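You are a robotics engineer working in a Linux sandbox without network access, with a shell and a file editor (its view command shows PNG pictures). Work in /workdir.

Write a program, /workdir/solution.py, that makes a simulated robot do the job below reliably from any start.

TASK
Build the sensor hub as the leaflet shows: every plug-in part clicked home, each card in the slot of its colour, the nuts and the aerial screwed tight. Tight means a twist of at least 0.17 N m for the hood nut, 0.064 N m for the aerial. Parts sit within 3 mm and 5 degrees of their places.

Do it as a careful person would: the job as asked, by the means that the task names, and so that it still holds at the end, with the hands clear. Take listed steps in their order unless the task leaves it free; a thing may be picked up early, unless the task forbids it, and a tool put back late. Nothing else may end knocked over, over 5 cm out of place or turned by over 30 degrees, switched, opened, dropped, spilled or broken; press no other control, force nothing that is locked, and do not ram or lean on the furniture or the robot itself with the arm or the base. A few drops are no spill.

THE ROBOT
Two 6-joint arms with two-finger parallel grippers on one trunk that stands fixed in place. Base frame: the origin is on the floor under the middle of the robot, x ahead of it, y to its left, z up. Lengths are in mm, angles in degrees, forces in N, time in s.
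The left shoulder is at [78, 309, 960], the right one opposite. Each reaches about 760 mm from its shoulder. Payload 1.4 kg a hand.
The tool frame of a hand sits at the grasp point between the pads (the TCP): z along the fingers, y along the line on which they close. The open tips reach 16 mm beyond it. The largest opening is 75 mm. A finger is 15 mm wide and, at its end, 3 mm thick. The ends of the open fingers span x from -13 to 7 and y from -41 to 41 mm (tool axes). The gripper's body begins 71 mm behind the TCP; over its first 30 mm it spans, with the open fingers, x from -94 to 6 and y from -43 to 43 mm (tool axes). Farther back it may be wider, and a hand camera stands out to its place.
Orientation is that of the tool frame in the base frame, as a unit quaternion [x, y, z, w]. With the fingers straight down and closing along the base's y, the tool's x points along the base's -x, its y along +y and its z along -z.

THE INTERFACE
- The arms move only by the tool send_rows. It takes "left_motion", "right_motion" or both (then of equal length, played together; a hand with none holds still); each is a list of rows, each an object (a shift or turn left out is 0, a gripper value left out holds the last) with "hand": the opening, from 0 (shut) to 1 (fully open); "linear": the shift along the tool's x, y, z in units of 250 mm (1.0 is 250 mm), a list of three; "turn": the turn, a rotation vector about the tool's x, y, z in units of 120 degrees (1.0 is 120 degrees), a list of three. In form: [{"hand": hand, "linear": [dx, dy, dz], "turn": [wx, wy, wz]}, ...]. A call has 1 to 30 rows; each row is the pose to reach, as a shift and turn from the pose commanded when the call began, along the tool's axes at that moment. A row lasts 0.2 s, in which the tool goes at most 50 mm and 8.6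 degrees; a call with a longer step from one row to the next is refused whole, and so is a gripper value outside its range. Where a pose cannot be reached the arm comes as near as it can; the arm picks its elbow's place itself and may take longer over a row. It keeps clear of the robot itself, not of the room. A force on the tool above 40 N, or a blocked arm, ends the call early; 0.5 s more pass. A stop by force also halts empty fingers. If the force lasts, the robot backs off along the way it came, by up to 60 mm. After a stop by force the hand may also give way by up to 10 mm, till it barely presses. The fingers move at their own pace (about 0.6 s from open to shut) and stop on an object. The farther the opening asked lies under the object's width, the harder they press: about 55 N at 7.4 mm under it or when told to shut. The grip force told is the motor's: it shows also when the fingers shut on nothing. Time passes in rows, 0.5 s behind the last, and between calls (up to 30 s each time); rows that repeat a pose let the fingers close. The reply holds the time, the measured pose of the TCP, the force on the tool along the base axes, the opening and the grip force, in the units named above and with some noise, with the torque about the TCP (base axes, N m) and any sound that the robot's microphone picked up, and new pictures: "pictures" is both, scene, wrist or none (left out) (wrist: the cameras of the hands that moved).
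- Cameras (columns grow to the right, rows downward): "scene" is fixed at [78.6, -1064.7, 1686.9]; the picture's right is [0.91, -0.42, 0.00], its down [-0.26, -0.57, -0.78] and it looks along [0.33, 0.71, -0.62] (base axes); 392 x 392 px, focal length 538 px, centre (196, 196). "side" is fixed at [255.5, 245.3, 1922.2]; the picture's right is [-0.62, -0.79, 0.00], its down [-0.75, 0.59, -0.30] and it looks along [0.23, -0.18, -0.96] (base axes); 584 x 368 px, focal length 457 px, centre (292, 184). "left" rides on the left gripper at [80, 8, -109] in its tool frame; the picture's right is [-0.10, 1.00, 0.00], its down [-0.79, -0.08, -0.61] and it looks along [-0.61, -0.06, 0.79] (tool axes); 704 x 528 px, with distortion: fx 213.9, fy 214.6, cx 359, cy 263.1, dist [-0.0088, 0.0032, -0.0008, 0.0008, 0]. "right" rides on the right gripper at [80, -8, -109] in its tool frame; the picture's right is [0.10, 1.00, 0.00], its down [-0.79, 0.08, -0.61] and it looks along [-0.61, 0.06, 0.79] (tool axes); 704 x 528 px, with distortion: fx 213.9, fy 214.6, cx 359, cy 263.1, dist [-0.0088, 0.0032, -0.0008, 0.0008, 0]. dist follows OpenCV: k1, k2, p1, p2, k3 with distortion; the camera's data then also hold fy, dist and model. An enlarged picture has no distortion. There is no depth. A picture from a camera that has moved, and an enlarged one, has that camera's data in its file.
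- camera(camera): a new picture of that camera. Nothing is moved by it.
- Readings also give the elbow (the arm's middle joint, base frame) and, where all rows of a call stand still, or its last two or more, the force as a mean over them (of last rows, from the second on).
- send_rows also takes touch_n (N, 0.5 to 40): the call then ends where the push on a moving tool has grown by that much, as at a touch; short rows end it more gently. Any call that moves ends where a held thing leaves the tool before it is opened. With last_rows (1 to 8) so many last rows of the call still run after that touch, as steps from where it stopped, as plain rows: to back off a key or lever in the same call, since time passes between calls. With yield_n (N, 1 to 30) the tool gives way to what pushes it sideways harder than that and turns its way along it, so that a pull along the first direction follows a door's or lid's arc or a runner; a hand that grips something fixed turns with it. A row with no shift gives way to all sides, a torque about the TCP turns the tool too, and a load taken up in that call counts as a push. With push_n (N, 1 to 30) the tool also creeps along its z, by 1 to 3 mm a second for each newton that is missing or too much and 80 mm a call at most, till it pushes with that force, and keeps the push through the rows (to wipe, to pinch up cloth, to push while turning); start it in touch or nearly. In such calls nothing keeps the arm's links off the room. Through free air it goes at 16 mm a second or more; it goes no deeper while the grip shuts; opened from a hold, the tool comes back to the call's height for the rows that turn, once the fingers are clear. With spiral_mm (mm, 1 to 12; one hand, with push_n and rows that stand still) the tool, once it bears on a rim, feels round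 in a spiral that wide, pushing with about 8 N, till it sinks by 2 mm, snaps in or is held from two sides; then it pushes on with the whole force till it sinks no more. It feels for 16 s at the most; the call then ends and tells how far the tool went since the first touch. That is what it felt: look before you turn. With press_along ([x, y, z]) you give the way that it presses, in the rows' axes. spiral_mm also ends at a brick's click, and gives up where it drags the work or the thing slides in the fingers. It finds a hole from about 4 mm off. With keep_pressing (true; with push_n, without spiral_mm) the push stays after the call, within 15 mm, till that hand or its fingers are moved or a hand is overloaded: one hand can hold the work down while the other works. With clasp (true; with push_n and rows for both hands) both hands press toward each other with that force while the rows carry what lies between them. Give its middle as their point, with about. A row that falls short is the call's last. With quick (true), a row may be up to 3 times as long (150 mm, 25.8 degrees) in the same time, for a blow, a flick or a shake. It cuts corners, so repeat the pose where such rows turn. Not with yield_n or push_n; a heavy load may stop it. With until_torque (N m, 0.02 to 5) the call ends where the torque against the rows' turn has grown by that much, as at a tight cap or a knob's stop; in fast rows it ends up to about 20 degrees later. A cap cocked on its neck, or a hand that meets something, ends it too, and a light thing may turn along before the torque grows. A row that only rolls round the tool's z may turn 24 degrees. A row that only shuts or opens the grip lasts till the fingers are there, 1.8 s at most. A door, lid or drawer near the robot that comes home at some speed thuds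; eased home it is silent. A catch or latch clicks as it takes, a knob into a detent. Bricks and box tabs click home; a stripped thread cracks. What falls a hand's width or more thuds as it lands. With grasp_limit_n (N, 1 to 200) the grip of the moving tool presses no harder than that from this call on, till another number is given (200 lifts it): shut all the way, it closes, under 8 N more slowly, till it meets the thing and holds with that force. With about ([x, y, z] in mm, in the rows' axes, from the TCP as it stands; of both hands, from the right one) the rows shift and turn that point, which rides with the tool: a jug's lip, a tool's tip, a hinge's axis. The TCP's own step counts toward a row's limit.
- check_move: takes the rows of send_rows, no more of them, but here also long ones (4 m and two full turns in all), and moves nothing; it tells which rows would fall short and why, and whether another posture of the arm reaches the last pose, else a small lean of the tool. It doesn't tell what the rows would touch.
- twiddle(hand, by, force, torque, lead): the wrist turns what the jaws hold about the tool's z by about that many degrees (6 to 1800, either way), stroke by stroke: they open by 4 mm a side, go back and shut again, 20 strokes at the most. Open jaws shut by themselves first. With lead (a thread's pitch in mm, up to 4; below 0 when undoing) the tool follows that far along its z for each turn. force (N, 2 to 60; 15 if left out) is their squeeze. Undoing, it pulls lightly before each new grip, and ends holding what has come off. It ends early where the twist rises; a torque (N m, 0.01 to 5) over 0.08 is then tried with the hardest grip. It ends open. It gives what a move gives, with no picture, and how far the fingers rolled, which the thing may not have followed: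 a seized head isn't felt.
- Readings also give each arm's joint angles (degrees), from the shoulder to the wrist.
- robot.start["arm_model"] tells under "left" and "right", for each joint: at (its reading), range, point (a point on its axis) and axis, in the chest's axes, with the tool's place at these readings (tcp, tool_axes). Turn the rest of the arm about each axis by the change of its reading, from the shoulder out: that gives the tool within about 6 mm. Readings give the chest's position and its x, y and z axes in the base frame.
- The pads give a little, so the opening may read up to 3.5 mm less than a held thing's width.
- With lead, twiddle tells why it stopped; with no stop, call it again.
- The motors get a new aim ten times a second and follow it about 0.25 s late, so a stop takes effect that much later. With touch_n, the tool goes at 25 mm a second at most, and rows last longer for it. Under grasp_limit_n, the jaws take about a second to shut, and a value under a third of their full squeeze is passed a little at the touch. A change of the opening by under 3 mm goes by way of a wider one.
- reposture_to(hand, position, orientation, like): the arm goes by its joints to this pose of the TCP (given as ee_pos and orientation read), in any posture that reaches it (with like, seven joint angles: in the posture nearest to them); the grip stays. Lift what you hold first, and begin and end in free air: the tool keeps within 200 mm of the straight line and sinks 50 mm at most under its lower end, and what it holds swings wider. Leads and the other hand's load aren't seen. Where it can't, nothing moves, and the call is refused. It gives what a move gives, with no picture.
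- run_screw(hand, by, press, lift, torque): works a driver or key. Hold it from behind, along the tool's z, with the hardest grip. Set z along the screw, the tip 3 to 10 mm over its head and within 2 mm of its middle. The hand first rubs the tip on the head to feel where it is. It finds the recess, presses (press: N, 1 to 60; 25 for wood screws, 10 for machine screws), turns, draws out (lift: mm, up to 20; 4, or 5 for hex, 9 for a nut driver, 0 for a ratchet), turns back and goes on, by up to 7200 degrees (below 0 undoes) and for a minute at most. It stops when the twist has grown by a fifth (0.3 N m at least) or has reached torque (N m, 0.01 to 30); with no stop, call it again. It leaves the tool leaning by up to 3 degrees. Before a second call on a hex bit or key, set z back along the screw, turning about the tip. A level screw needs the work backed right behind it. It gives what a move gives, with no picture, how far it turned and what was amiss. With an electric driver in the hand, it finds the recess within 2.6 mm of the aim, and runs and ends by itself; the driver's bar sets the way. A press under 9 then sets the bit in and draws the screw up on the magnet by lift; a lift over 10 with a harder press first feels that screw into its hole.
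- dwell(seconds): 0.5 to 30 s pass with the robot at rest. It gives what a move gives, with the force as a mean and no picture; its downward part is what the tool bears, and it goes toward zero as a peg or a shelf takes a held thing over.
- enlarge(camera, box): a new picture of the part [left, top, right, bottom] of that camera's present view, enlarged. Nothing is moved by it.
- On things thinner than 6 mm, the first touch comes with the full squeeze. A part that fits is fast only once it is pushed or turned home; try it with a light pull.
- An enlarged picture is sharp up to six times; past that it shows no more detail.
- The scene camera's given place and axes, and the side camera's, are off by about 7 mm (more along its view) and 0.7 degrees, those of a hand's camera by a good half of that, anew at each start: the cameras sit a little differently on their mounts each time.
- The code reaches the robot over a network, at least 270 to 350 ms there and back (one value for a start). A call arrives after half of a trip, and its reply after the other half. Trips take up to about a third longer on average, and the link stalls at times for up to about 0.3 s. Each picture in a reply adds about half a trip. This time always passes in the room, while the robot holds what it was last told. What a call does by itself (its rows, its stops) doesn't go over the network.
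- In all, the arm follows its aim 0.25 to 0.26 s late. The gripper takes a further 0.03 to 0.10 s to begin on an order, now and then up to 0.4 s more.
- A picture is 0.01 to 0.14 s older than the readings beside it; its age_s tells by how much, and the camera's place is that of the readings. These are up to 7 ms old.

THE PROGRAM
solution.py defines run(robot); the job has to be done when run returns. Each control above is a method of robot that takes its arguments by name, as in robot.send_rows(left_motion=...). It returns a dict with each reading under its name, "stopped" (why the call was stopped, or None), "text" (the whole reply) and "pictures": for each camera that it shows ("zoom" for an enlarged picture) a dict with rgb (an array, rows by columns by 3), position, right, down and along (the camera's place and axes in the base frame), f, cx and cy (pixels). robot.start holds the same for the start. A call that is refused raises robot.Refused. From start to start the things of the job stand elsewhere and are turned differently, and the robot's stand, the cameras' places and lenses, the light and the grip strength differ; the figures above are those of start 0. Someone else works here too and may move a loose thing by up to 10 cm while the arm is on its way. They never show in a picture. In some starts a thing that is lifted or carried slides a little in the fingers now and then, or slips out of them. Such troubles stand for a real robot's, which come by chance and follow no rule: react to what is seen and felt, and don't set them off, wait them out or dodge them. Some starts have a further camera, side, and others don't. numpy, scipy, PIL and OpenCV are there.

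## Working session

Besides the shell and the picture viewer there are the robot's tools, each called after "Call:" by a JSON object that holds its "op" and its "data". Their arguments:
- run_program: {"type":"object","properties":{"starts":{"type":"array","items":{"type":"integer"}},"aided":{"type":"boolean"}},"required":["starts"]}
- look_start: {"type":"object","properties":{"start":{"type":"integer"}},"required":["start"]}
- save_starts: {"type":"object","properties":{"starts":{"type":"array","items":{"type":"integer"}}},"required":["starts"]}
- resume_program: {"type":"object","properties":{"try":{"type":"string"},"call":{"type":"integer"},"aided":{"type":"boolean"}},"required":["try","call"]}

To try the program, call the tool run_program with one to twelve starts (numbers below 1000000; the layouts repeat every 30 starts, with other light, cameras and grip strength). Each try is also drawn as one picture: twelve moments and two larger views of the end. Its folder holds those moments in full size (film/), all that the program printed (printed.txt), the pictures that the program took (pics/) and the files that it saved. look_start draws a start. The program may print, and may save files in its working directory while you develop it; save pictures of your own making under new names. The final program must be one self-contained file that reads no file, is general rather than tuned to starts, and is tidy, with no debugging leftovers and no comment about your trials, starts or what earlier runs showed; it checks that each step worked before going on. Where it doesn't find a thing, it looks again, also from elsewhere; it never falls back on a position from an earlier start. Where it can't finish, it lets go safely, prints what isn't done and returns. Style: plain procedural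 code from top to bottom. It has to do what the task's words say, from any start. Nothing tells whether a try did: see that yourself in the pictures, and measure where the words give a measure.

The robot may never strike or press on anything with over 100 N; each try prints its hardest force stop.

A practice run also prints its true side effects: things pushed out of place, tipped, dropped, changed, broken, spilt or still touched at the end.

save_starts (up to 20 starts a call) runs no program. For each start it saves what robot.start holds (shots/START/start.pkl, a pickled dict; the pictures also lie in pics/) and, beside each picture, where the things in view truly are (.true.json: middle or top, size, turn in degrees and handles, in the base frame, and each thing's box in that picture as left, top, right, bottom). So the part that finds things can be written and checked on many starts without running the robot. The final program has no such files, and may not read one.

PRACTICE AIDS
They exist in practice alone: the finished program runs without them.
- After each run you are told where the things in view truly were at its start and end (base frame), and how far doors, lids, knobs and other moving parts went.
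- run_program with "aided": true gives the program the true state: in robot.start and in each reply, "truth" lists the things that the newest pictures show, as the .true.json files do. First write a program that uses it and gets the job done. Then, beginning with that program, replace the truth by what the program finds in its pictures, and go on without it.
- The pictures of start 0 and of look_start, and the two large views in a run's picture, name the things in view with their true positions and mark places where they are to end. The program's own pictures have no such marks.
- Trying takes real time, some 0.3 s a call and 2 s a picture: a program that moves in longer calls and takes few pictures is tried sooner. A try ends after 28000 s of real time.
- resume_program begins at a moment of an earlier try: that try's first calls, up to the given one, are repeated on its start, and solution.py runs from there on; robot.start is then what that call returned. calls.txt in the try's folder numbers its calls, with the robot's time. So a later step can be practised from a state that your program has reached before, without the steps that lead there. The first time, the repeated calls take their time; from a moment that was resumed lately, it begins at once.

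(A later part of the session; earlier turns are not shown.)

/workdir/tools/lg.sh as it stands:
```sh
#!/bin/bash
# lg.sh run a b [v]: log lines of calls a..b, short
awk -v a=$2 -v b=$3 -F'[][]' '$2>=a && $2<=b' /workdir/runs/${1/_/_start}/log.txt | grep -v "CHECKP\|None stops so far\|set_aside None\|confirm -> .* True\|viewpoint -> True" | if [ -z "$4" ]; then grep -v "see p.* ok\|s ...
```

```bash
cd /workdir; W=210 tools/lg.sh 025_181 202 242 v | head -120
```

```text
[202] see p202 r chassis ok sh 0.88 chi 2 srch 18 d [-0.3 -0.6 -1.7 -0.1 -0.2 0.3] sd [0.2 0.5 1.3 0.3 0.3 0.2] 0.2s
[202] t382 drag -> [414.8 97.1 740 ] y-98.5 l0.0
[202] t382 do_job ===== board [0 0]
[202] t382 pick left board fit w39 open55 tilt1 at [540.7 395.8 751.1] y-98.6 l0.9 q[-6 60 60 56 90 -105]
[205] see p205 l board ok sh 0.73 chi 5 srch 6 d [-0.2 -0.1 2.8 0.4 0.2 0 ] sd [0.3 0.2 1 0.3 0.2 0.2] 0.3s
[206] t395 settle -> [1 -0.7 0.2] F[-0 0 0]
[207] see p207 l board ok sh 0.76 chi 18 srch 13 d [1.3 1.7 1.1 0.2 0.4 -0.2] sd [0.3 0.2 0.8 0.2 0.2 0.2] 0.5s
[208] t398 settle -> [0.5 1.1 0.2] F[0 0 1]
[209] t400 close_on -> True width 39.6 of 39.0
[210] t401 pick -> True width 39.6
[210] t401 line_up left board goal [414.9 97.3 767.3] y-98.5 l0.0
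[213] see p213 l chassis ok sh 1.00 chi 3 srch 13 d [1.3 1.2 -0.3 0.1 -0.2 0.1] sd [26 13.2 86.8 43.7 27.7 11.5] 0.3s
[213] see p213 l board ok sh 0.76 chi 0 srch 16 d [-0.2 -0.2 0.4 -0.1 0.2 -0.2] sd [0.3 0.2 0.7 0.2 0.2 0.2] 0.4s
[214] see p214 r chassis ok sh 0.77 chi 7 srch 23 d [-0.9 -3.2 -0.7 -0.4 0.6 0.2] sd [1.8 0.7 1.4 0.2 0.1 0.1] 0.3s
[214] see p214 r board ok sh 0.79 chi 6 srch 17 d [-1.8 0.7 -3 0.5 0.2 0.1] sd [2.2 0.8 1 0.2 0.2 0.2] 0.6s
[215] t415 settle -> [0.4 0.7 0.2] F[0 -1 0]
[216] see p216 l chassis NO sh 0.00 chi -1 srch 11 d [-0 0 0 -0 -0 0] sd [100 100 100 100 100 100] 0.1s
[216] see p216 l board ok sh 0.76 chi 1 srch 10 d [-0.2 0 0.8 -0.1 -0.1 -0 ] sd [0.3 0.2 0.7 0.2 0.2 0.2] 0.5s
[217] see p217 r chassis ok sh 0.77 chi 3 srch 14 d [0.8 -0.4 0.5 -0.2 0.1 -0 ] sd [1.8 0.7 1.4 0.2 0.2 0.1] 0.2s
[217] see p217 r board ok sh 0.79 chi 7 srch 14 d [-0.6 0.7 -1.8 0.3 -0 -0.2] sd [2.1 0.8 1.2 0.2 0.2 0.2] 0.4s
[218] t418 settle -> [0.3 0.3 0.2] F[-0 1 -1]
[218] t418 line_up -> ['left', 'right'] [-0.3 -0 16.3 -0 0.2 -0 ] q[35 44 83 49 90 -64]
[219] see p219 l chassis NO sh 0.00 chi -1 srch 11 d [0 -0 -0 -0 -0 0] sd [100 100 100 100 100 100] 0.1s
[219] see p219 l board ok sh 0.80 chi 1 srch 9 d [-0.2 0.1 0.5 -0.1 0.1 0 ] sd [0.3 0.2 0.8 0.3 0.2 0.2] 0.6s
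[220] see p220 r chassis ok sh 0.80 chi 1 srch 13 d [0.9 -0.2 0.9 -0 0.1 0 ] sd [1.7 0.7 1.4 0.2 0.2 0.1] 0.2s
[220] see p220 r board ok sh 0.81 chi 3 srch 13 d [-0 0.5 0.1 -0.3 -0.2 -0.1] sd [2.1 0.8 1.3 0.2 0.2 0.2] 0.4s
[225] t427 settle -> [2.6 5.6 0.2] F[4 -3 -2]
[226] t430 bear -> [1.9 6.3 0.6] F[-1 0 3]
[226] t430 lower_in -> [1.7 0.7 6.3 0.5 -0.3 -0.1]
[227] see p227 l chassis NO sh 0.31 chi -1 srch 11 d [0.9 0.1 1 0.1 -0.3 0.1] sd [5.9 0.6 1.8 2.5 3.1 0.4] 0.3s
[227] see p227 l board ok sh 0.80 chi 0 srch 20 d [-0.1 0.1 0.4 -0.1 0 0 ] sd [0.3 0.2 0.8 0.3 0.2 0.2] 0.6s
[228] see p228 r chassis ok sh 0.81 chi 1 srch 12 d [0.5 -0.1 0.2 -0 0 -0 ] sd [1.7 0.7 1.4 0.2 0.2 0.1] 0.3s
[228] see p228 r board ok sh 0.77 chi 1 srch 13 d [-0.9 0.4 -0.4 -0.2 -0.2 0 ] sd [2.1 0.8 1.4 0.2 0.2 0.2] 0.5s
[228] t430 has_entered -> board False [1.5 0.9 6.8 0.3 -0.4 -0 ]
[230] see p230 l chassis ok sh 0.97 chi 4 srch 11 d [-1.1 0 -0.3 0.1 -0.1 -0.1] sd [11.7 7 18.8 5.8 3.5 3.8] 0.2s
[230] see p230 l board ok sh 0.79 chi 0 srch 9 d [0 -0 -0.1 -0 0.1 0 ] sd [0.3 0.2 0.8 0.3 0.2 0.2] 0.3s
[231] see p231 r chassis ok sh 0.81 chi 1 srch 11 d [0.6 -0.1 0.5 0.1 0 -0 ] sd [1.7 0.7 1.4 0.2 0.2 0.1] 0.3s
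[231] see p231 r board NO sh 0.78 chi 21 srch 12 d [-0.5 0.7 -2.2 -0 -0.2 -0 ] sd [2.1 0.8 1.4 0.2 0.2 0.2] 0.6s
[231] see p231 r board ok sh 0.79 chi 1 srch 29 d [-0.7 0.8 -2.3 0 -0.2 -0 ] sd [2.1 0.8 1.4 0.2 0.2 0.2] 0.5s
[236] t444 settle -> [2.3 4.3 0.7] F[-0 0 -3]
[237] t446 bear -> [0.3 -1.1 0.3] F[2 -2 3]
[237] t446 lower_in -> [-0.2 0.2 -1.1 -0 -0.3 0.2]
[238] see p238 l chassis ok sh 0.97 chi 5 srch 10 d [-0.7 -0.1 -1.3 0.2 -0.2 0 ] sd [0.4 0.3 0.8 0.6 0.2 0.2] 0.3s
[238] see p238 l board ok sh 0.80 chi 1 srch 21 d [-0.4 -0.2 1.5 0 0.3 0 ] sd [0.3 0.2 0.8 0.3 0.2 0.2] 0.7s
[239] see p239 r chassis ok sh 0.75 chi 1 srch 11 d [0.7 -0.1 0.5 -0 0.1 -0 ] sd [1.8 0.7 1.4 0.2 0.1 0.1] 0.3s
[239] see p239 r board ok sh 0.75 chi 2 srch 12 d [-0.6 0.2 -0.3 0 -0.3 -0.2] sd [2.1 0.8 1.4 0.2 0.2 0.2] 0.7s
[239] t446 has_entered -> board True [0 -0.2 0.8 0 -0.2 0.1]
[241] t452 do_job -> board DONE=True cpu 95
[241] t452 do_job ===== blue [-95 20]
[241] t452 pick left blue give w56 open72 tilt1 at [362.9 594.9 739.6] y168.7 l80.4 q[-41 49 86 41 91 -53]
```

```bash
cd /workdir; cat src/c_models.py src/d_vision.py
```

```text
# ---------------------------------------------------------------- shapes of the things

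COLOURS = {
    'table': (140, 146, 144), 'pcb': (25, 85, 58), 'cream': (190, 182, 150), 'green': (55, 150, 70),
    'black': (28, 28, 30), 'white': (200, 200, 195), 'gold': (185, 145, 50), 'metal': (165, 165, 178),
    'post': (120, 122, 118), 'blue': (35, 90, 180), 'yellow': (210, 175, 35), 'red': (180, 40, 40),
    'orange': (215, 105, 30), 'purple': (115, 40, 160), 'hood': (50, 80, 120), 'brown': (90, 55, 30),
    'finger': (40, 40, 40)}
MATERIALS = list(COLOURS)
CARDS = ('blue', 'yellow', 'red')


def solid(points, material, radius=0.0):
    """A convex body: its corners, face planes, edges with their two faces, and edge radius."""
    points = np.array(points, float)
    hull = ConvexHull(points)
    planes, face = np.unique(hull.equations.round(5) + 0.0, axis=0, return_inverse=True)
    edges = [[*(set(corners) & set(hull.simplices[j])), face[i], face[j]]
             for i, corners in enumerate(hull.simplices) for j in hull.neighbors[i] if face[i] < face[j]]
    return {'points': points, 'planes': planes, 'edges': np.array(edges), 'radius': radius,
            'material': MATERIALS.index(material)}


def box(xs, ys, zs, material, radius=0.0):
    return solid(list(itertools.product(xs, ys, zs)), material, radius)


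def span(middle, size):
    return middle - size / 2, middle + size / 2


def rod(x, y, zs, width, material, sides=16, top=None, phase=0.0):
    angles = (np.arange(sides) + phase) * 2 * np.pi / sides
    return solid([(x + w / 2 * np.cos(a), y + w / 2 * np.sin(a), z)
                  for z, w in zip(zs, (width, top or width)) for a in angles], material)


def wall(xs, ys, height, material, inner):
    """A socket's wall, chamfered at the top on its inner side (an axis and a sign)."""
    points = [(x, y, z) for x in xs for y in ys for z in (0, height - 1.2, height)]
    axis, sign = inner
    edge = (xs, ys)[axis][sign > 0]
    return solid([np.array(p) - np.eye(3)[axis] * sign * 1.2 * (p[2] == height and p[axis] == edge)
                  for p in points], material)


def socket(x, y, length, width, height, material, key=None):
    xs, ys = span(x, length), span(y, width)
    fronts = [xs] if key is None else [(xs[0], x + key - 2.1), (x + key + 2.1, xs[1])]
    return [wall((xs[0], xs[0] + 2), ys, height, material, (0, 1)),
            wall((xs[1] - 2, xs[1]), ys, height, material, (0, -1)),
            wall(xs, (ys[1] - 2, ys[1]), height, material, (1, -1))] + [
        wall(part, (ys[0], ys[0] + 2), height, material, (1, 1)) for part in fronts]


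def finger_shape(width):
    """Both fingers at an opening and the gripper's body, in the tool frame."""
    sections = [(16, -7, 0, 2), (-10, -30.4, 0.8, 6.5), (-30, -47.8, 2, 14.8), (-50, -75, 4.1, 23.3), (-62, -94, 4.6, 24)]
    shape = [box((-96, 8), (-62, 62), (-100, -60), 'finger')]
    for side in (-1, 1):
        rings = [[(x, side * (width / 2 + y), z) for x in (back, 6) for y in (inner, outer)]
                 for z, back, inner, outer in sections]
        shape += [solid(a + b, 'finger') for a, b in zip(rings, rings[1:])]
    return shape


def card_shape(colour):
    return [box((-0.7, 0.7), (-28, 28), (5, 34), colour), box((-0.7, 0.7), (-28, 6.7), (0, 5), colour),
            box((-0.7, 0.7), (9.3, 28), (0, 5), colour), box((-6, 6), (-16, 16), (34, 44), colour, 1),
            box((0.7, 1.7), (-11, -1), (14.5, 24.5), 'black'), box((0.7, 1.7), (5, 15), (16.5, 21.5), 'black'),
            rod(0, -10, (44, 44.1), 5.5, 'white')]


# Where the plug-in parts go on the board, and the sockets' length, width, height, material and key.
PLACES = {'blue': [(-95, 20)], 'yellow': [(-67, 20)], 'red': [(-39, 20)],
          'relay': [(98, 38), (66, 38), (34, 38)], 'fuse': [(82, -3), (42, -3)],
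          'flex': [(-96, -48), (-64, -48), (-32, -48), (0, -48)], 'terminal': [(32, -48), (64, -48), (96, -48)]}
SOCKETS = {'relay': (19.6, 32.6, 7, 'black', 3.8), 'fuse': (30.6, 14.6, 6, 'black', None),
           'flex': (28.6, 16.6, 4.2, 'cream', 5), 'terminal': (26.6, 18.6, 6, 'green', 5)}
PLATE = 16.7
LID = 65
PINS = [(-109, 58), (109, -12)]
STANDOFFS = [(x, y) for x in (-109, 0, 109) for y in (-58, 58)] + PINS[1:]
POSTS = [(-125, 24), (125, 24)]


def board_shape():
    shape = [box((-115, 115), (-65, 65), (-1.6, 0), 'pcb'), box((-14, 8), (-11.5, 27.5), (0, 24.4), 'black', 1),
             box(span(-3, 18.5), span(8, 7.5), (24.4, 24.45), 'white')]
    shape += [rod(x, y, (0, 0.05), 7.7, 'gold') for x, y in PINS]
    shape += [box(span(x, 7.8), span(-31, 4.4), (0, 1), 'black') for x in range(-100, 100, 32)]
    for colour in CARDS:
        x, y = PLACES[colour][0]
        shape += [box(span(x, 18.6), span(y, 69.3), (0, 0.05), colour), box(span(x, 6.7), span(y, 40.4), (0, 7.4), 'black')]
        shape += [box(span(x, 7.9), span(y + side * 28.2, 7.3), (0, 20), 'white') for side in (-1, 1)]
    return shape + [body for kind in SOCKETS for x, y in PLACES[kind] for body in socket(x, y, *SOCKETS[kind])]


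def chassis_shape():
    return ([box((-145, 145), (-75, 75), (4.5, PLATE - 1), 'table'), box((-145, 145), (-75, 75), (PLATE - 1, PLATE), 'metal', 0.5)]
            + [rod(x, y, (PLATE, PLATE + 9), 8.5, 'gold', 6, phase=0.5) for x, y in STANDOFFS]
            + [rod(x, y, (PLATE + 9, PLATE + 14.5), 3.7, 'post', 8) for x, y in PINS]
            + [rod(x, y, (PLATE, PLATE + 63.2), 11.4, 'post', 6, phase=0.5) for x, y in POSTS]
            + [rod(x, y, (PLATE + 63.2, PLATE + 76.4), 6, 'post', 8) for x, y in POSTS]
            + [rod(x, y, (PLATE + 76.4, PLATE + 79), 6, 'post', 8, top=3.5) for x, y in POSTS])


def hood_shape():
    return [box((-138, 138), (-46.8, 46.8), (11.5, LID), 'hood', 0.5), box((-137, 137), (44, 46.85), (0, LID - 3), 'hood', 0.5),
            *[box(span(x, 3), (-46.9, 46.9), (0, LID - 3), 'hood', 0.5) for x in (-136.55, 136.55)],
            box(span(0, 54), span(0, 16.6), (LID, LID + 15.5), 'black', 1.5), box(span(-70, 67), span(-30, 14.3), (LID, LID + 0.05), 'white'),
            rod(75, 0, (LID, LID + 3), 12, 'gold', 6, phase=0.5), rod(75, 0, (LID + 3, LID + 10), 5, 'gold', 8),
            *[rod(x, 0, (LID, LID + 0.05), 5.2, 'black') for x, _ in POSTS]]


SHAPES = {
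    'chassis': chassis_shape(), 'board': board_shape(), 'hood': hood_shape(),
    **{colour: card_shape(colour) for colour in CARDS},
    'relay': [box((-7.5, 7.5), (-14, 14), (4.2, 27), 'orange', 1), box(span(0, 14.3), span(0, 27.3), (0, 4.2), 'black'),
              box(span(3.8, 3.3), (-16, -14), (1, 4.4), 'orange'), box(span(0, 6.8), span(-10.8, 3.4), (27, 27.1), 'white')],
    'fuse': [box((-13, 13), (-5, 5), (0, 18), 'purple', 1)] + [box(span(x, 6.1), (-5.1, 5.1), (0, 5), 'white') for x in (-8, 8)],
    'flex': [box((-12, 12), (-6.1, 6.1), (0, 12), 'cream', 1), box(span(5.1, 2.9), (-8.3, -6), (1, 3.4), 'cream'),
             box(span(-5.5, 9.7), (-0.2, 0.2), (12, 30.7), 'brown'), box(span(-5.5, 9.7), span(0, 3.8), (30.7, 37.4), 'black', 0.5)]
    + [box(span(x, 1.8), (-6.2, 6.2), (0, 5.1), 'table', 0.4) for x in (-11.2, 11.2)],
    'terminal': [box((-11, 11), (-7, 7), (0, 18), 'green', 1), box(span(5, 3), (-9, -7), (1, 5), 'green')]
    + [box(span(x, 4), (-7.1, -7), (8.8, 13.3), 'black') for x in (-7.1, 0, 7.1)]
    + [rod(x, 1, (18, 18.2), 4.5, 'white') for x in (-7.1, 0, 7.1)],
    'nut': [rod(0, 0, (4, 14), 24.2, 'black', 20), rod(0, 0, (0, 4), 13, 'black')],
    'aerial': [rod(0, 0, (0, 13.4), 15.2, 'gold'), rod(0, 0, (13.4, 28), 15.3, 'black'), rod(0, 0, (28, 34.5), 15.3, 'black', top=9.8),
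               rod(0, 0, (34.5, 74), 9.8, 'black', top=8), rod(0, 0, (74, 76), 8, 'black', top=5)]}
CORNERS = {kind: np.concatenate([body['points'] for body in shape]) for kind, shape in SHAPES.items()}
MIDDLES = {kind: (points.min(0) + points.max(0)) / 2 for kind, points in CORNERS.items()}
COUNTS = {'chassis': 1, 'board': 1, 'hood': 1, **{kind: len(PLACES[kind]) for kind in PLACES}, 'nut': 2, 'aerial': 1}
SYMMETRY = {'fuse': 180, 'nut': 20, 'aerial': 20}
WRIST = [box((-76, -12), (-32, 32), (-205, -100), 'finger'), box((-140, -12), (-36, 36), (-205, -132), 'finger'),
         box((8, 66), (-22, 22), (-125, -80), 'finger'), box((64, 96), (-24, 24), (-126, -94), 'finger')]


def skin(shape):
    """Points on the surface of a shape, for finding how near something comes to it."""
    cloud = []
    for body in shape:
        low, high = body['points'].min(0), body['points'].max(0)
        if high[2] - low[2] > 0.3:
            spacing = 2.5 if (high - low).max() < 100 else 5
            axes = [np.linspace(a, b, int((b - a) / spacing) + 2) for a, b in zip(low, high)]
            grid = np.stack(np.meshgrid(*axes), -1).reshape(-1, 3)
            cloud += [grid[(grid == high).any(1) | (grid == low)[:, :2].any(1)]]
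    return np.concatenate(cloud)


SKINS = {kind: skin(shape) for kind, shape in SHAPES.items()}


# ---------------------------------------------------------------- fitting a shape to a picture

def features(rgb):
    """Brightness and two colour ratios, all logarithmic, so that shade and colour cast only shift them."""
    r, g, b = np.moveaxis(np.log(np.asarray(rgb, np.float32) + 10), -1, 0)
    return np.stack([0.15 * (r + g + b), r - g, b - g], -1)


TINTS = features(list(COLOURS.values()))


def project(picture, points):
    return points[..., :2] / np.maximum(points[..., 2:], 1) * picture['f'] + (picture['cx'], picture['cy'])


def rays(picture, pixels):
    flat = (pixels - vec(picture['cx'], picture['cy'])) / picture['f']
    return np.concatenate([flat, np.ones(flat.shape[:-1] + (1,))], -1)


def sample(image, pixels):
    where = (pixels - 0.5).astype(np.float32)
    return cv2.remap(image, where[..., 0], where[..., 1], cv2.INTER_LINEAR, borderMode=cv2.BORDER_REPLICATE)


def in_frame(picture, pixels, border=3):
    height, width = picture['rgb'].shape[:2]
    return ((pixels > border) & (pixels < (width - border, height - border))).all(-1)


def cast(picture, scene, pixels):
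    """Depth and material at the pixels, for a list of shapes with their poses in the camera's frame."""
    ray = rays(picture, pixels)
    depth, material = np.full(len(ray), np.inf), np.zeros(len(ray), int)
    for shape, pose in scene:
        eye = inv(pose)[:3, 3]
        local = ray @ pose[:3, :3]
        for body in shape:
            corners = project(picture, apply(pose, body['points']))
            near = np.flatnonzero(((pixels >= corners.min(0)) & (pixels <= corners.max(0))).all(1))
            if len(near):
                rate = local[near] @ body['planes'][:, :3].T + 1e-12
                t = -(body['planes'][:, :3] @ eye + body['planes'][:, 3]) / rate
                enter = np.where(rate < 0, t, 0).max(1)
                hit = (enter < np.where(rate > 0, t, np.inf).min(1)) & (enter < depth[near])
                depth[near[hit]], material[near[hit]] = enter[hit], body['material']
    return depth, material


def outline(picture, shape, pose, others, spacing):
    """Points on the shape's visible borders between two materials, with the contrast to expect there."""
    eye = inv(pose)[:3, 3]
    found = []
    for index, body in enumerate(shape):
        a, b, one, other = body['edges'].T
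        points, normals = body['points'], body['planes'][:, :3]
        facing = normals @ eye + body['planes'][:, 3] > 0
        corners = project(picture, apply(pose, points))
        counts = np.clip(np.linalg.norm(corners[a] - corners[b], axis=1) / spacing, 1, 150).astype(int)
        counts *= facing[one] != facing[other]
        edge = np.repeat(np.arange(len(a)), counts)
        along = (np.arange(len(edge)) - np.repeat(counts.cumsum() - counts, counts) + 0.5) / counts[edge]
        run = points[b[edge]] - points[a[edge]]
        point = points[a[edge]] + along[:, None] * run
        outward = normals[one[edge]] + normals[other[edge]]
        across = unit(np.cross(point - eye, run))
        across *= np.sign((across * outward).sum(1, keepdims=True))
        found.append((point, point + body['radius'] * (across - outward), across,
                      np.stack([0 * edge + index, a[edge], b[edge], along], 1)))
    sharp, point, across, ident = map(np.concatenate, zip(*found))
    seen = apply(pose, sharp)
    pixel = project(picture, seen)
    normal = unit(project(picture, apply(pose, sharp + 0.1 * across)) - pixel)
    keep = in_frame(picture, pixel) & (seen[:, 2] > 20)
    point, seen, pixel, normal, ident, sharp = point[keep], seen[keep], pixel[keep], normal[keep], ident[keep], sharp[keep]
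    depth, material = cast(picture, [(shape, pose), *others], np.concatenate([pixel - normal, pixel + normal]))
    depth, material = depth.reshape(2, -1), material.reshape(2, -1)
    own = np.array([body['material'] for body in shape])[ident[:, 0].astype(int)]
    keep = (depth.min(0) > seen[:, 2] - 1.5 - 4 * seen[:, 2] / picture['f']) & (material[0] == own)
    keep &= (material[0] != material[1]) & (material[1] != MATERIALS.index('finger'))
    outline.ident = (ident[keep], (point - sharp)[keep])
    return point[keep], normal[keep], (TINTS[material[1]] - TINTS[material[0]])[keep]


def smoothed(picture, blur):
    if ('smooth', blur) not in picture:
        picture['smooth', blur] = cv2.GaussianBlur(features(picture['rgb']), (0, 0), blur)
    return picture['smooth', blur]


def responses(picture, pixel, normal, contrast, reach, blur):
    """How well the picture shows the expected contrast at steps along each point's normal."""
    step = max(0.5, blur / 2)
    offsets = np.arange(-np.ceil(reach / step), np.ceil(reach / step) + 1) * step
    line = pixel[:, None] + offsets[:, None] * normal[:, None]
    gap, image = (0.7 + blur) * normal[:, None], smoothed(picture, blur)
    sideways = gap[..., ::-1] * (1.5, -1.5)
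    change = sum(sample(image, line + gap + k * sideways) - sample(image, line - gap + k * sideways)
                 for k in (-1, 0, 1)) / 3
    size = np.linalg.norm(contrast, axis=1)[:, None]
    along = (change * contrast[:, None]).sum(2) / size
    agreement = np.clip(along / (np.linalg.norm(change, axis=2) + 1e-6), 0, 1)
    return offsets, along * agreement ** 2 / size


def best_shift(picture, pixel, normal, contrast, reach):
    """The shift of the whole outline in the picture at which most of it meets an edge."""
    stride = max(1.5, reach / 25)
    offsets, response = responses(picture, pixel, normal, contrast, reach, 1.5)
    response = maximum_filter1d(np.clip(response, 0, 0.35), 2 * round(stride) + 1)
    shifts = np.stack(np.meshgrid(*[np.arange(-reach, reach + 1, stride)] * 2), -1).reshape(-1, 2)
    shifts = shifts[np.linalg.norm(shifts, axis=1) <= reach]
    column = np.rint((normal @ shifts.T - offsets[0]) / (offsets[1] - offsets[0])).astype(int)
    votes = np.take_along_axis(response, np.clip(column, 0, len(offsets) - 1), 1).mean(0)
    return shifts[np.argmax(votes * (1 - 0.15 * (shifts ** 2).sum(1) / reach ** 2))]


def fit(picture, shape, guess, spread, others=(), search=12, start=None):
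    """Fits a shape's pose (camera frame) to a picture, from a guess with that covariance and up to search px off.

    Gives the pose, the share of the outline that was found, the measured twist from the guess and its covariance."""
    pose, share, information, prior = guess if start is None else start, 0.0, np.zeros((6, 6)), np.linalg.inv(spread)
    for width in [width for width, beyond in ((0, 12), (24, 60), (12, 9)) if search > beyond] + [6, 3, 2]:
        for spacing in (4 if 0 < width < 6 else 7, 2):
            point, normal, contrast = outline(picture, shape, pose, others, spacing)
            if len(point) > 24:
                break
        if len(point) < 12:
            share = 0.0
            break
        pixel = project(picture, apply(pose, point))
        if width == 0:
            offsets = (normal @ best_shift(picture, pixel, normal, contrast, search))[:, None]
            strength, width = np.ones_like(offsets), 6
        else:
            steps, response = responses(picture, pixel, normal, contrast, width + 1.5, np.clip(width / 8, 0.7, 1.5))
            left, middle, right = response[:, :-2], response[:, 1:-1], response[:, 2:]
            peak = (middle > left) & (middle >= right) & (middle > 0.07) & (middle > 0.25 * response.max(1)[:, None])
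            offsets = steps[1:-1] + (steps[1] - steps[0]) * np.clip(
                (right - left) / (2 * (2 * middle - left - right) + 1e-9), -1, 1)
            strength = peak * np.minimum(middle, 0.4) / 0.4
        rate = np.stack([((project(picture, apply(pose @ from_twist(0.01 * e), point)) - pixel) * normal).sum(1)
                         for e in np.eye(6)], 1) * 100
        change, before = np.zeros(6), twist(inv(guess) @ pose)
        for sigma in width * vec(1, 0.7, 0.5, 0.4, 0.3, 0.3):
            weight = strength * (np.exp(-0.5 * ((offsets - (rate @ change)[:, None]) / sigma) ** 2) if offsets.shape[1] > 1 else 1)
            total = weight.sum(1)
            wanted = (weight * offsets).sum(1) / (total + 1e-9)
            trust = total / (total + 0.1) / max(1, len(point) / 40) / max(0.5, width / 4) ** 2
            information = (rate.T * trust) @ rate
            change = np.linalg.solve(information + prior, (rate.T * trust) @ wanted - prior @ before)
        pose = pose @ from_twist(change)
        share = float(((strength > 0) & (np.abs(offsets - (rate @ change)[:, None]) < 1.5)).any(1).mean())
        fit.last = (point, normal, pixel + wanted[:, None] * normal, total / (total + 0.1), outline.ident)
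    noise, moved = np.linalg.inv(information + 1e-4 * np.eye(6)), twist(inv(guess) @ pose)
    return pose, share, moved + noise @ prior @ moved, noise + (shape_error(pose, point) if share else 0)


def shape_error(pose, points):
    """The covariance that small faults of a shape add to a fit: they tell most on a small thing's distance and tilt."""
    middle, small = points.mean(0), (33 / max(25, norm(np.ptp(points, axis=0)))) ** 2
    turns = np.hstack([np.cross(middle, np.radians(np.eye(3))), np.eye(3)]) * (0.1 + 3 * small)
    seen = apply(pose, points)
    area = cv2.contourArea(cv2.convexHull((seen[:, :2] / seen[:, 2:] * seen[:, 2].mean()).astype(np.float32)))
    away = np.pad(middle - inv(pose)[:3, 3], (0, 3)) * (0.005 + 14 / max(area, 330))
    return turns.T @ turns + np.outer(away, away) + np.diag(vec(0.15, 0.15, 0.15, 0, 0, 0) ** 2)


def support(picture, shape, pose, others):
    """How much speaks for a pose: the outline that the picture shows, less a price for all of it."""
    point, normal, contrast = outline(picture, shape, pose, others, 3)
    if len(point) < 12:
        return 0.0
    response = responses(picture, project(picture, apply(pose, point)), normal, contrast, 1.5, 1.0)[1]
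    return float((np.clip(response.max(1) / 0.3, 0, 1) - 0.45).sum())
```

```bash
cd /workdir; cat src/e_state.py src/g_look.py; ls runs/025_start181 | head -30
```

```text
# ---------------------------------------------------------------- what is known: one Kalman filter for arms and things

# An arm's errors: of its base, its joints' zeros, its tool, a part that changes as it moves, and its camera's mount.
ARM_SPREAD = vec(6, 6, 7, 0.6, 0.6, 0.6, 0.2, 0.4, 0.8, 2.5, 1.2, 2.5, 2.3, 2.3, 2.3,
                 0.8, 0.8, 0.8, 0.25, 0.25, 0.25, 3, 3, 3, 0.4, 0.4, 0.4)
SLOTS = {'left': np.arange(27), 'right': np.arange(27, 54)}
WORLD = {}
ARMS = {}
THINGS = []


def begin(robot):
    kinds = [kind for kind, count in COUNTS.items() for _ in range(count)]
    THINGS[:] = [{'kind': kind, 'slots': 54 + 6 * i + np.arange(6), 'found': False, 'hand': None, 'home': False, 'failed': []}
                 for i, kind in enumerate(kinds)]
    spread = np.concatenate([ARM_SPREAD, ARM_SPREAD, np.zeros(6 * len(kinds))])
    WORLD.update(robot=robot, state=0 * spread, spread=np.diag(spread ** 2), heard=[], suspects=[], kept=[])
    for hand in HANDS:
        WORLD['state'][SLOTS[hand][2]] = -5
        ARMS[hand] = {'held': None, 'q': np.zeros(6), 'stuck': np.zeros(6), 'synced': False}
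    take_readings(robot.start)


def take_readings(reply):
    for hand, arm in ARMS.items():
        if hand + '_ee_pos' in reply:
            q = np.delete(reply[hand + '_joint angles'], 2).astype(float)
            place = apply(shoulder(hand), chain(hand, q)[:3, 3])
            rates = np.array([apply(shoulder(hand), chain(hand, q + 0.01 * e)[:3, 3]) - place for e in np.eye(6)]) * 100
            q += rates @ np.linalg.solve(rates.T @ rates + 30 * np.eye(3), reply[hand + '_ee_pos'] - place)
            kept, drift = np.exp(-max(0, np.abs(q - arm['q']).max() - 0.3) / 25), SLOTS[hand][15:21]
            WORLD['state'][drift] *= kept
            WORLD['spread'][drift] *= kept
            WORLD['spread'][:, drift] *= kept
            WORLD['spread'][drift, drift] += (1 - kept ** 2) * ARM_SPREAD[15:21] ** 2
            arm.update(q=q, width=reply[hand + '_grip_width'], stuck=arm['stuck'] * (np.abs(q - arm['q']) < 0.05))


def call(name, **arguments):
    reply = getattr(WORLD['robot'], name)(**arguments)
    take_readings(reply)
    WORLD['heard'] += re.findall(r'snap|pop|crack', ' '.join(re.findall(r'heard:.*', reply['text'])))
    if reply['stopped'] or 'out of reach' in reply['text']:
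        for arm in ARMS.values():
            arm['synced'] = False
    return reply


def arm_ends(hand):
    error = WORLD['state'][SLOTS[hand]]
    return shoulder(hand) @ from_twist(error[:6]), error[6:12], shift(*error[12:15]) @ from_twist(error[15:21])


def tool_pose(hand, q=None):
    """Where the tool truly is at the joint readings q, or now."""
    base, zeros, tool = arm_ends(hand)
    return base @ chain(hand, (ARMS[hand]['q'] if q is None else q) + zeros) @ tool


def joints_for(hand, pose):
    base, zeros, tool = arm_ends(hand)
    return unchain(hand, inv(base) @ pose @ inv(tool)) - zeros


def lens(hand):
    error = WORLD['state'][SLOTS[hand]]
    return shift(*error[21:24]) @ mount(hand) @ turn(*error[24:])


def camera_pose(hand, q=None):
    return tool_pose(hand, q) @ lens(hand)


def own_pose(thing):
    """A thing's pose on its carrier."""
    return thing['anchor'] @ from_twist(WORLD['state'][thing['slots']])


def carrier_of(thing):
    """The pose of what a thing moves with: the hand that holds it, the chassis once it is home, or else the room."""
    return tool_pose(thing['hand']) if thing['hand'] else own_pose(the('chassis')) if thing['home'] else np.eye(4)


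def pose_of(thing):
    return carrier_of(thing) @ own_pose(thing)


def place_of(thing):
    return apply(pose_of(thing), MIDDLES[thing['kind']])


def loosen(thing, slack):
    """Adds doubt to a thing's pose; slack holds shifts and turns along the axes of the room."""
    axes = np.kron(np.eye(2), pose_of(thing)[:3, :3])
    WORLD['spread'][np.ix_(thing['slots'], thing['slots'])] += axes.T @ np.diag(np.square(slack)) @ axes


def doubt_of(thing):
    """How far off a thing may be on its carrier, in the direction in which that is least known."""
    return np.sqrt(np.linalg.eigvalsh(WORLD['spread'][np.ix_(thing['slots'][:3], thing['slots'][:3])]).max())


def set_pose(thing, pose, slack, hand=None, home=False):
    thing.update(found=True, hand=hand, home=home)
    thing['anchor'] = inv(carrier_of(thing)) @ pose
    WORLD['state'][thing['slots']] = 0
    WORLD['spread'][thing['slots']] = WORLD['spread'][:, thing['slots']] = 0
    loosen(thing, slack)


def things_of(*kinds):
    return [thing for thing in THINGS if thing['kind'] in kinds]


def the(kind):
    return things_of(kind)[0]


def known(*skipped):
    return [thing for thing in THINGS if thing['found'] and not any(thing is other for other in skipped)]


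def linearised(function, slots):
    """A pose that depends on the state, and the rates of its twist."""
    pose, rates, state = function(), np.zeros((6, len(WORLD['state']))), WORLD['state']
    for slot in slots:
        state[slot] += 0.01
        rates[:, slot] = twist(inv(pose) @ function()) * 100
        state[slot] -= 0.01
    return pose, rates


def correct(rates, residual, noise, gate):
    """The filter's update. A measurement far outside what was expected is left out."""
    spread = WORLD['spread']
    inverse = np.linalg.inv(rates @ spread @ rates.T + noise)
    surprise = residual @ inverse @ residual
    if surprise < gate:
        gain = spread @ rates.T @ inverse / max(1, surprise / 25)
        WORLD['state'] += gain @ residual
        spread = spread - gain @ rates @ spread
        WORLD['spread'] = (spread + spread.T) / 2
    return surprise < gate


# ---------------------------------------------------------------- looking with the hand cameras

def snap(hand, points, margin=0.0):
    """An enlarged picture from the hand's camera that shows the points, with a margin (mm) round them."""
    local = apply(inv(camera_pose(hand)), np.atleast_2d(points))
    depth = np.maximum(local[:, 2:], 30)
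    pixels, room = local[:, :2] / depth * 214 + (359, 263), margin * 214 / depth
    low, high = np.maximum((pixels - room).min(0), 0), np.minimum((pixels + room).max(0), (704, 528))
    half = np.clip(((high - low) / (704, 528)).max(), 1 / 6, 1) * vec(352, 264)
    middle = np.clip((low + high) / 2, half, (704, 528) - half)
    return enlarged(hand, [*(middle - half), *(middle + half)])


def enlarged(hand, corners):
    picture = dict(call('enlarge', camera=hand, box=[float(value) for value in corners])['pictures']['zoom'])
    given = frame(picture['position'], np.stack([picture['right'], picture['down'], picture['along']], 1))
    picture.update(hand=hand, q=unchain(hand, inv(shoulder(hand)) @ given @ inv(mount(hand))), width=ARMS[hand]['width'])
    return picture


def seen_from(picture, thing):
    if thing['hand'] == picture['hand']:
        return inv(lens(picture['hand'])) @ own_pose(thing)
    return inv(camera_pose(picture['hand'], picture['q'])) @ pose_of(thing)


def scenery(picture, thing=None):
    """The fingers and the other things in view, in the camera's frame."""
    hand = picture['hand']
    scene = [(finger_shape(picture['width']), inv(lens(hand))),
             (gripper(ARMS[OTHER[hand]]['width']), inv(camera_pose(hand, picture['q'])) @ tool_pose(OTHER[hand]))]
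    scene += [(SHAPES[other['kind']], seen_from(picture, other)) for other in known(thing)]
    corners = [apply(pose, np.concatenate([body['points'] for body in shape])) for shape, pose in scene]
    size = picture['rgb'].shape[1::-1]
    return [item for item, points in zip(scene, corners) if points[:, 2].max() > 20
            and (project(picture, points).max(0) > 0).all() and (project(picture, points).min(0) < size).all()]


def measure(picture, shape, function, slots, others, least, gate, start=None):
    """Fits a shape whose pose in the camera's frame is a function of the state, and corrects the state by it."""
    guess, rates = linearised(function, slots)
    expected = rates @ WORLD['spread'] @ rates.T
    doubt = np.sqrt(np.linalg.eigvalsh(expected[:3, :3]).max()) * picture['f'] / max(guess[2, 3], 60)
    search = min(4 * doubt + 6, 200) if start is None else 6
    pose, share, found, noise = fit(picture, shape, guess, 4 * expected + np.diag([0.25] * 6), others, search, start)
    return share >= least and correct(rates, found, noise, gate)


def register(picture, thing, least=0.55, gate=50, start=None):
    slots = [SLOTS[hand] for hand in {picture['hand'], thing['hand']} - {None}] + [thing['slots']]
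    slots = np.concatenate(slots + [the('chassis')['slots']] * thing['home'])
    return measure(picture, SHAPES[thing['kind']], lambda: seen_from(picture, thing), slots, scenery(picture, thing), least, gate, start)


def observe(hand, thing, margin=10, least=0.55):
    """Takes a picture of a thing and corrects its pose. Tells whether it was seen where it should be."""
    return register(snap(hand, apply(pose_of(thing), CORNERS[thing['kind']]), margin), thing, least)


def find_fingers(hand):
    picture = snap(hand, apply(tool_pose(hand), np.array([(0, -ARMS[hand]['width'] / 2, 0), (0, ARMS[hand]['width'] / 2, 0)])), 40)
    return measure(picture, finger_shape(picture['width']), lambda: inv(lens(hand)), SLOTS[hand][21:], (), 0.4, 60)
calls.pkl
calls.txt
ck_end.pkl
ck_j00.pkl
ck_j01.pkl
ck_j02.pkl
ck_placed.pkl
ck_survey.pkl
film
film.png
jobs_end.pkl
jobs_j00.pkl
jobs_j01.pkl
jobs_j02.pkl
jobs_placed.pkl
jobs_survey.pkl
log.txt
p0005.jpg
p0005.pkl
p0006.jpg
p0006.pkl
p0008.jpg
p0008.pkl
p0009.jpg
p0009.pkl
p0010.jpg
p0010.pkl
p0011.jpg
p0011.pkl
p0012.jpg
```

```bash
cd /workdir; cat src/f_move.py; cat tools/hv.py | head -50
```

```text
# ---------------------------------------------------------------- moving the arms

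# In degrees of command: each joint's friction, and how unevenly it slips.
FRICTION = vec(0.25, 0.23, 0.46, 0.55, 0.42, 0.42)
JERK = vec(0.09, 0.15, 0.28, 0.26, 0.11, 0.11)
JOINT_SETS = np.array(list(itertools.product((0, 1), repeat=6))[1:])
SHOULDER = np.eye(6)[1]
WEIGHTS = {'board': 1.6, 'hood': 2.6}


def levers(hand, point, q=None):
    """How a point that rides with the tool shifts and turns for a degree of each joint."""
    q = ARMS[hand]['q'] if q is None else q
    local = inv(tool_pose(hand, q)) @ shift(*point)
    return np.array([twist(shift(*-point) @ tool_pose(hand, q + 0.01 * e) @ local) for e in np.eye(6)]) * 100


def yielding(hand, point, q=None):
    """How far the command has to lead the joints for each newton and newton metre that the tool exerts at a point."""
    return np.degrees(levers(hand, point, q) * np.repeat((0.18 / np.pi, 1), 3) / STIFFNESS[:, None])


def stretch(hand, q):
    """How far out from the shoulder the wrist is, in metres. The shoulder's friction and sag grow with that."""
    return norm(apply(chain(hand, q), vec(-44, 0, -186))[:2]) / 1000


def resting(hand, q=None):
    """The command under which an arm stays at the joint readings q, or where it is, with its load."""
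    q, thing = ARMS[hand]['q'] if q is None else q, ARMS[hand]['held']
    aim = q + SHOULDER * (0.13 - 0.55 * stretch(hand, q))
    if thing is not None and thing['kind'] in WEIGHTS:
        aim += WEIGHTS[thing['kind']] * yielding(hand, (tool_pose(hand, q) @ own_pose(thing))[:3, 3], q)[:, 2]
    return aim


def sync(hand):
    """Gives the arm an absolute command, so that the command that later rows start from is known."""
    arm = ARMS[hand]
    arm['aim'] = np.clip(resting(hand), LOWEST + 1, HIGHEST - 1)
    pose, arm['synced'] = shoulder(hand) @ chain(hand, arm['aim']), True
    try:
        call('reposture_to', hand=hand, position=pose[:3, 3].tolist(), like=np.insert(arm['aim'], 2, 0).tolist(),
             orientation=Rotation.from_matrix(pose[:3, :3]).as_quat().tolist())
    except WORLD['robot'].Refused:
        arm['aim'] = arm['q']


def aim_of(hand):
    if not ARMS[hand]['synced']:
        sync(hand)
    return ARMS[hand]['aim']


def paced(hand, aims, pace):
    """Joint commands, one a row, that pass through the aims at no more than pace (mm a row)."""
    rows = []
    for a, b in zip(aims, aims[1:]):
        poses = np.array([chain(hand, q) for q in np.linspace(a, b, 7)])
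        steps = twist(inv(poses[:-1]) @ poses[1:])
        length = 6 * max(np.linalg.norm(steps[:, :3], axis=1).max(), 5.5 * np.linalg.norm(steps[:, 3:], axis=1).max())
        rows += list(np.linspace(a, b, int(length / pace) + 2)[1:])
    return rows


def play(rows, opening=None, **options):
    """Runs each hand's command through its list of joint aims, one a row. Tells whether nothing stopped it."""
    pace = 130 if options.get('quick') else 46
    rows = {hand: paced(hand, [aim_of(hand), *np.clip(aims, LOWEST - 1, HIGHEST + 1)], pace) for hand, aims in rows.items()}
    count = max(map(len, rows.values()))
    for begun in range(0, count, 30):
        motions = {}
        for hand, aims in rows.items():
            part = [aims[min(i, len(aims) - 1)] for i in range(begun, min(count, begun + 30))]
            steps = twist(inv(chain(hand, ARMS[hand]['aim'])) @ np.array([chain(hand, q) for q in part]))
            motions[hand + '_motion'] = [{'linear': (s[:3] / 250).tolist(), 'turn': (s[3:] / 120).tolist()} for s in steps]
            if opening is not None:
                motions[hand + '_motion'][0]['hand'] = float(np.clip(opening / 75, 0, 1))
            ARMS[hand]['aim'] = part[-1]
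        call('send_rows', **motions, **options)
        if not all(ARMS[hand]['synced'] for hand in rows):
            return False
    return True


def leading(hand, path, pace):
    """Joint commands for a path of joint readings. They first take up each joint's friction, and then lead it by that."""
    arm = ARMS[hand]
    aim_of(hand)
    steps = np.diff([arm['q'], *path], axis=0)
    ways = np.sign(steps) * (np.abs(steps) > 0.02)
    friction = FRICTION + SHOULDER * 1.55 * stretch(hand, path[-1])
    leads = resting(hand, path[-1]) - path[-1] + ways * (friction + np.maximum(0, ways * arm['stuck']))
    arm['stuck'] = np.clip(arm['stuck'] + 0.15 * ways[-1], -0.5, 0.5)
    return [arm['q'] + leads[0]] + paced(hand, [arm['q'] + leads[0], *(path + leads)], pace)


def follow(hand, path, pace=42, **options):
    """Takes a hand along a path of joint readings through free air. Tells whether it got there."""
    arm = ARMS[hand]
    play({hand: leading(hand, path, pace)}, **options)
    arm['synced'] &= np.abs(arm['aim'] - resting(hand)).max() < 5
    return arm['synced']


def line(hand, *poses, step=25):
    """Joint readings along straight lines from the tool's present pose through the poses."""
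    path, here = [], tool_pose(hand)
    for pose in poses:
        change = twist(inv(here) @ pose)
        count = int(max(norm(change[:3]), 4 * norm(change[3:])) / step) + 1
        path += [joints_for(hand, here @ from_twist(change * (i + 1) / count)) for i in range(count)]
        here = pose
    return path


def slide(hand, *poses, pace=25, **options):
    return follow(hand, line(hand, *poses), pace, **options)


def miss_of(hand, pose, point):
    """How far off the pose the tool is: sideways at the point, in height, and in angle."""
    error = tool_pose(hand) @ inv(pose)
    off = apply(error, point) - point
    return norm(off[:2]), off[2], norm(rotvec(error))


def settle(hand, pose, within, tries, point=None, above=0.0, size=30):
    """Brings the tool close to a pose nearby, or to that far above it on the shoulder's arc, by as few joints as will do.

    The miss is reckoned at a point of a thing of that size, and counts less along the arc."""
    miss = np.inf
    for _ in range(tries):
        rates = levers(hand, pose[:3, 3] if point is None else point)
        change = joints_for(hand, pose) - ARMS[hand]['q'] + SHOULDER * above / rates[1, 2]
        rates[:, :2] -= np.outer(rates[:, 2], np.clip(rates[1, :2] / rates[1, 2], -1, 1))
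        rates *= 1, 1, 0.4, 0.3 + size / 250, 0.3 + size / 250, size / 57
        before, miss = miss, norm(change @ rates)
        if miss < within or miss > max(4, 0.85 * before):
            break
        if miss > 7:
            slide(hand, tool_pose(hand, ARMS[hand]['q'] + change), pace=15)
            continue
        steps = np.array([change @ rates @ np.linalg.pinv(rates * used[:, None]) for used in JOINT_SETS])
        misses = (((steps - change) @ rates) ** 2).sum(1) + JOINT_SETS @ (JERK ** 2 * (rates ** 2).sum(1))
        follow(hand, [ARMS[hand]['q'] + steps[np.argmin(misses)]], 6)


def bear(hand, pose, point, force, arc=0.0):
    """Goes down to a pose and bears on whatever holds the tool back with up to that force.

    It goes the first bit of the way by the shoulder alone, whose arc is truer than a line of all joints."""
    q, rates = ARMS[hand]['q'], levers(hand, point)
    aims = leading(hand, [q - SHOULDER * arc / rates[1, 2]] * (arc > 0) + [joints_for(hand, pose)], 4)
    return play({hand: aims + paced(hand, [aims[-1], aims[-1] - force * yielding(hand, point)[:, 2]], 5)})


def grip(hand, opening, **options):
    return call('send_rows', **{hand + '_motion': [{'hand': float(np.clip(opening / 75, 0, 1))}]}, **options)
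# hv.py run kind a b [half mm] [max] [raw]: crops round the fits of a kind in the pictures a..b (last fit drawn; magenta ok, yellow not)
import sys; sys.path.insert(0,'/workdir/tools'); from off import *
exec(HEAD); run,kind=sys.argv[1:3]; a,b=int(sys.argv[3]),int(sys.argv[4]); half=float(sys.argv[5]) if len(sys.argv)>5 else 35; most=int(sys.argv[6]) if len(sys.argv)>6 else 18; raw=len(sys.argv)>7
run=sorted(glob.glob(f'/workdir/runs/{run.replace("_","_start")}'))[0]; ims=[]; S=250 if most>12 else 370 if most>6 else 490
for n in range(a,b+1):
    if not glob.glob(f'{run}/p{n:04d}.pkl'): continue
    d=load(f'{run}/p{n:04d}'); fs=[f for f in d['fits'] if f['kind']==kind]
    if not fs: continue
    f=fs[-1]; c=apply(f['guess'],MIDDLES[kind]); u=project(d,c); r=half*d['f']/c[2]; k=S/2/r
    M=np.array([[k,0,S/2-k*u[0]],[0,k,S/2-k*u[1]]]); im=cv2.warpAffine((255*(d['rgb']/255.)**(1/1.3)).astype('u1'),M,(S,S),flags=cv2.INTER_CUBIC)
    oth=[(SHAPES[x] if x else finger_shape(d['width']),P) for x,P,l in f['others'] if x or l==9]
    if not raw:
      for p in project(d,apply(f['pose'],outline(d,SHAPES[kind],f['pose'],oth,4/k)[0])):
        p=(M@[*p,1]).astype(int)
        if (p>=0).all() and (p<S).all(): im[p[1],p[0]]=(0,255,255) if f['ok'] else (255,255,0)
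    cv2.putText(im,f"{n}{d['hand'][0]} {f['share']:.2f}"+'*'*(len(fs)>1),(3,14),0,.45,(255,255,0),1); ims.append(im)
out('a',tile(ims[:most],6 if most>12 else 4 if most>6 else 3))
```

```bash
cd /workdir; export OMP_NUM_THREADS=1 OPENBLAS_NUM_THREADS=1; python3 tools/hv.py 025_181 board 227 239 140 6; tail -40 runs/025_start181/printed.txt | cut -c1-200 | tail -5; ls runs/025_start181/film
```

```text
TIME UP; done: board yellow
00_0s.png
01_42s.png
02_84s.png
03_122s.png
04_181s.png
05_257s.png
06_415s.png
07_575s.png
08_750s.png
09_883s.png
10_1036s.png
11_1202s.png
```

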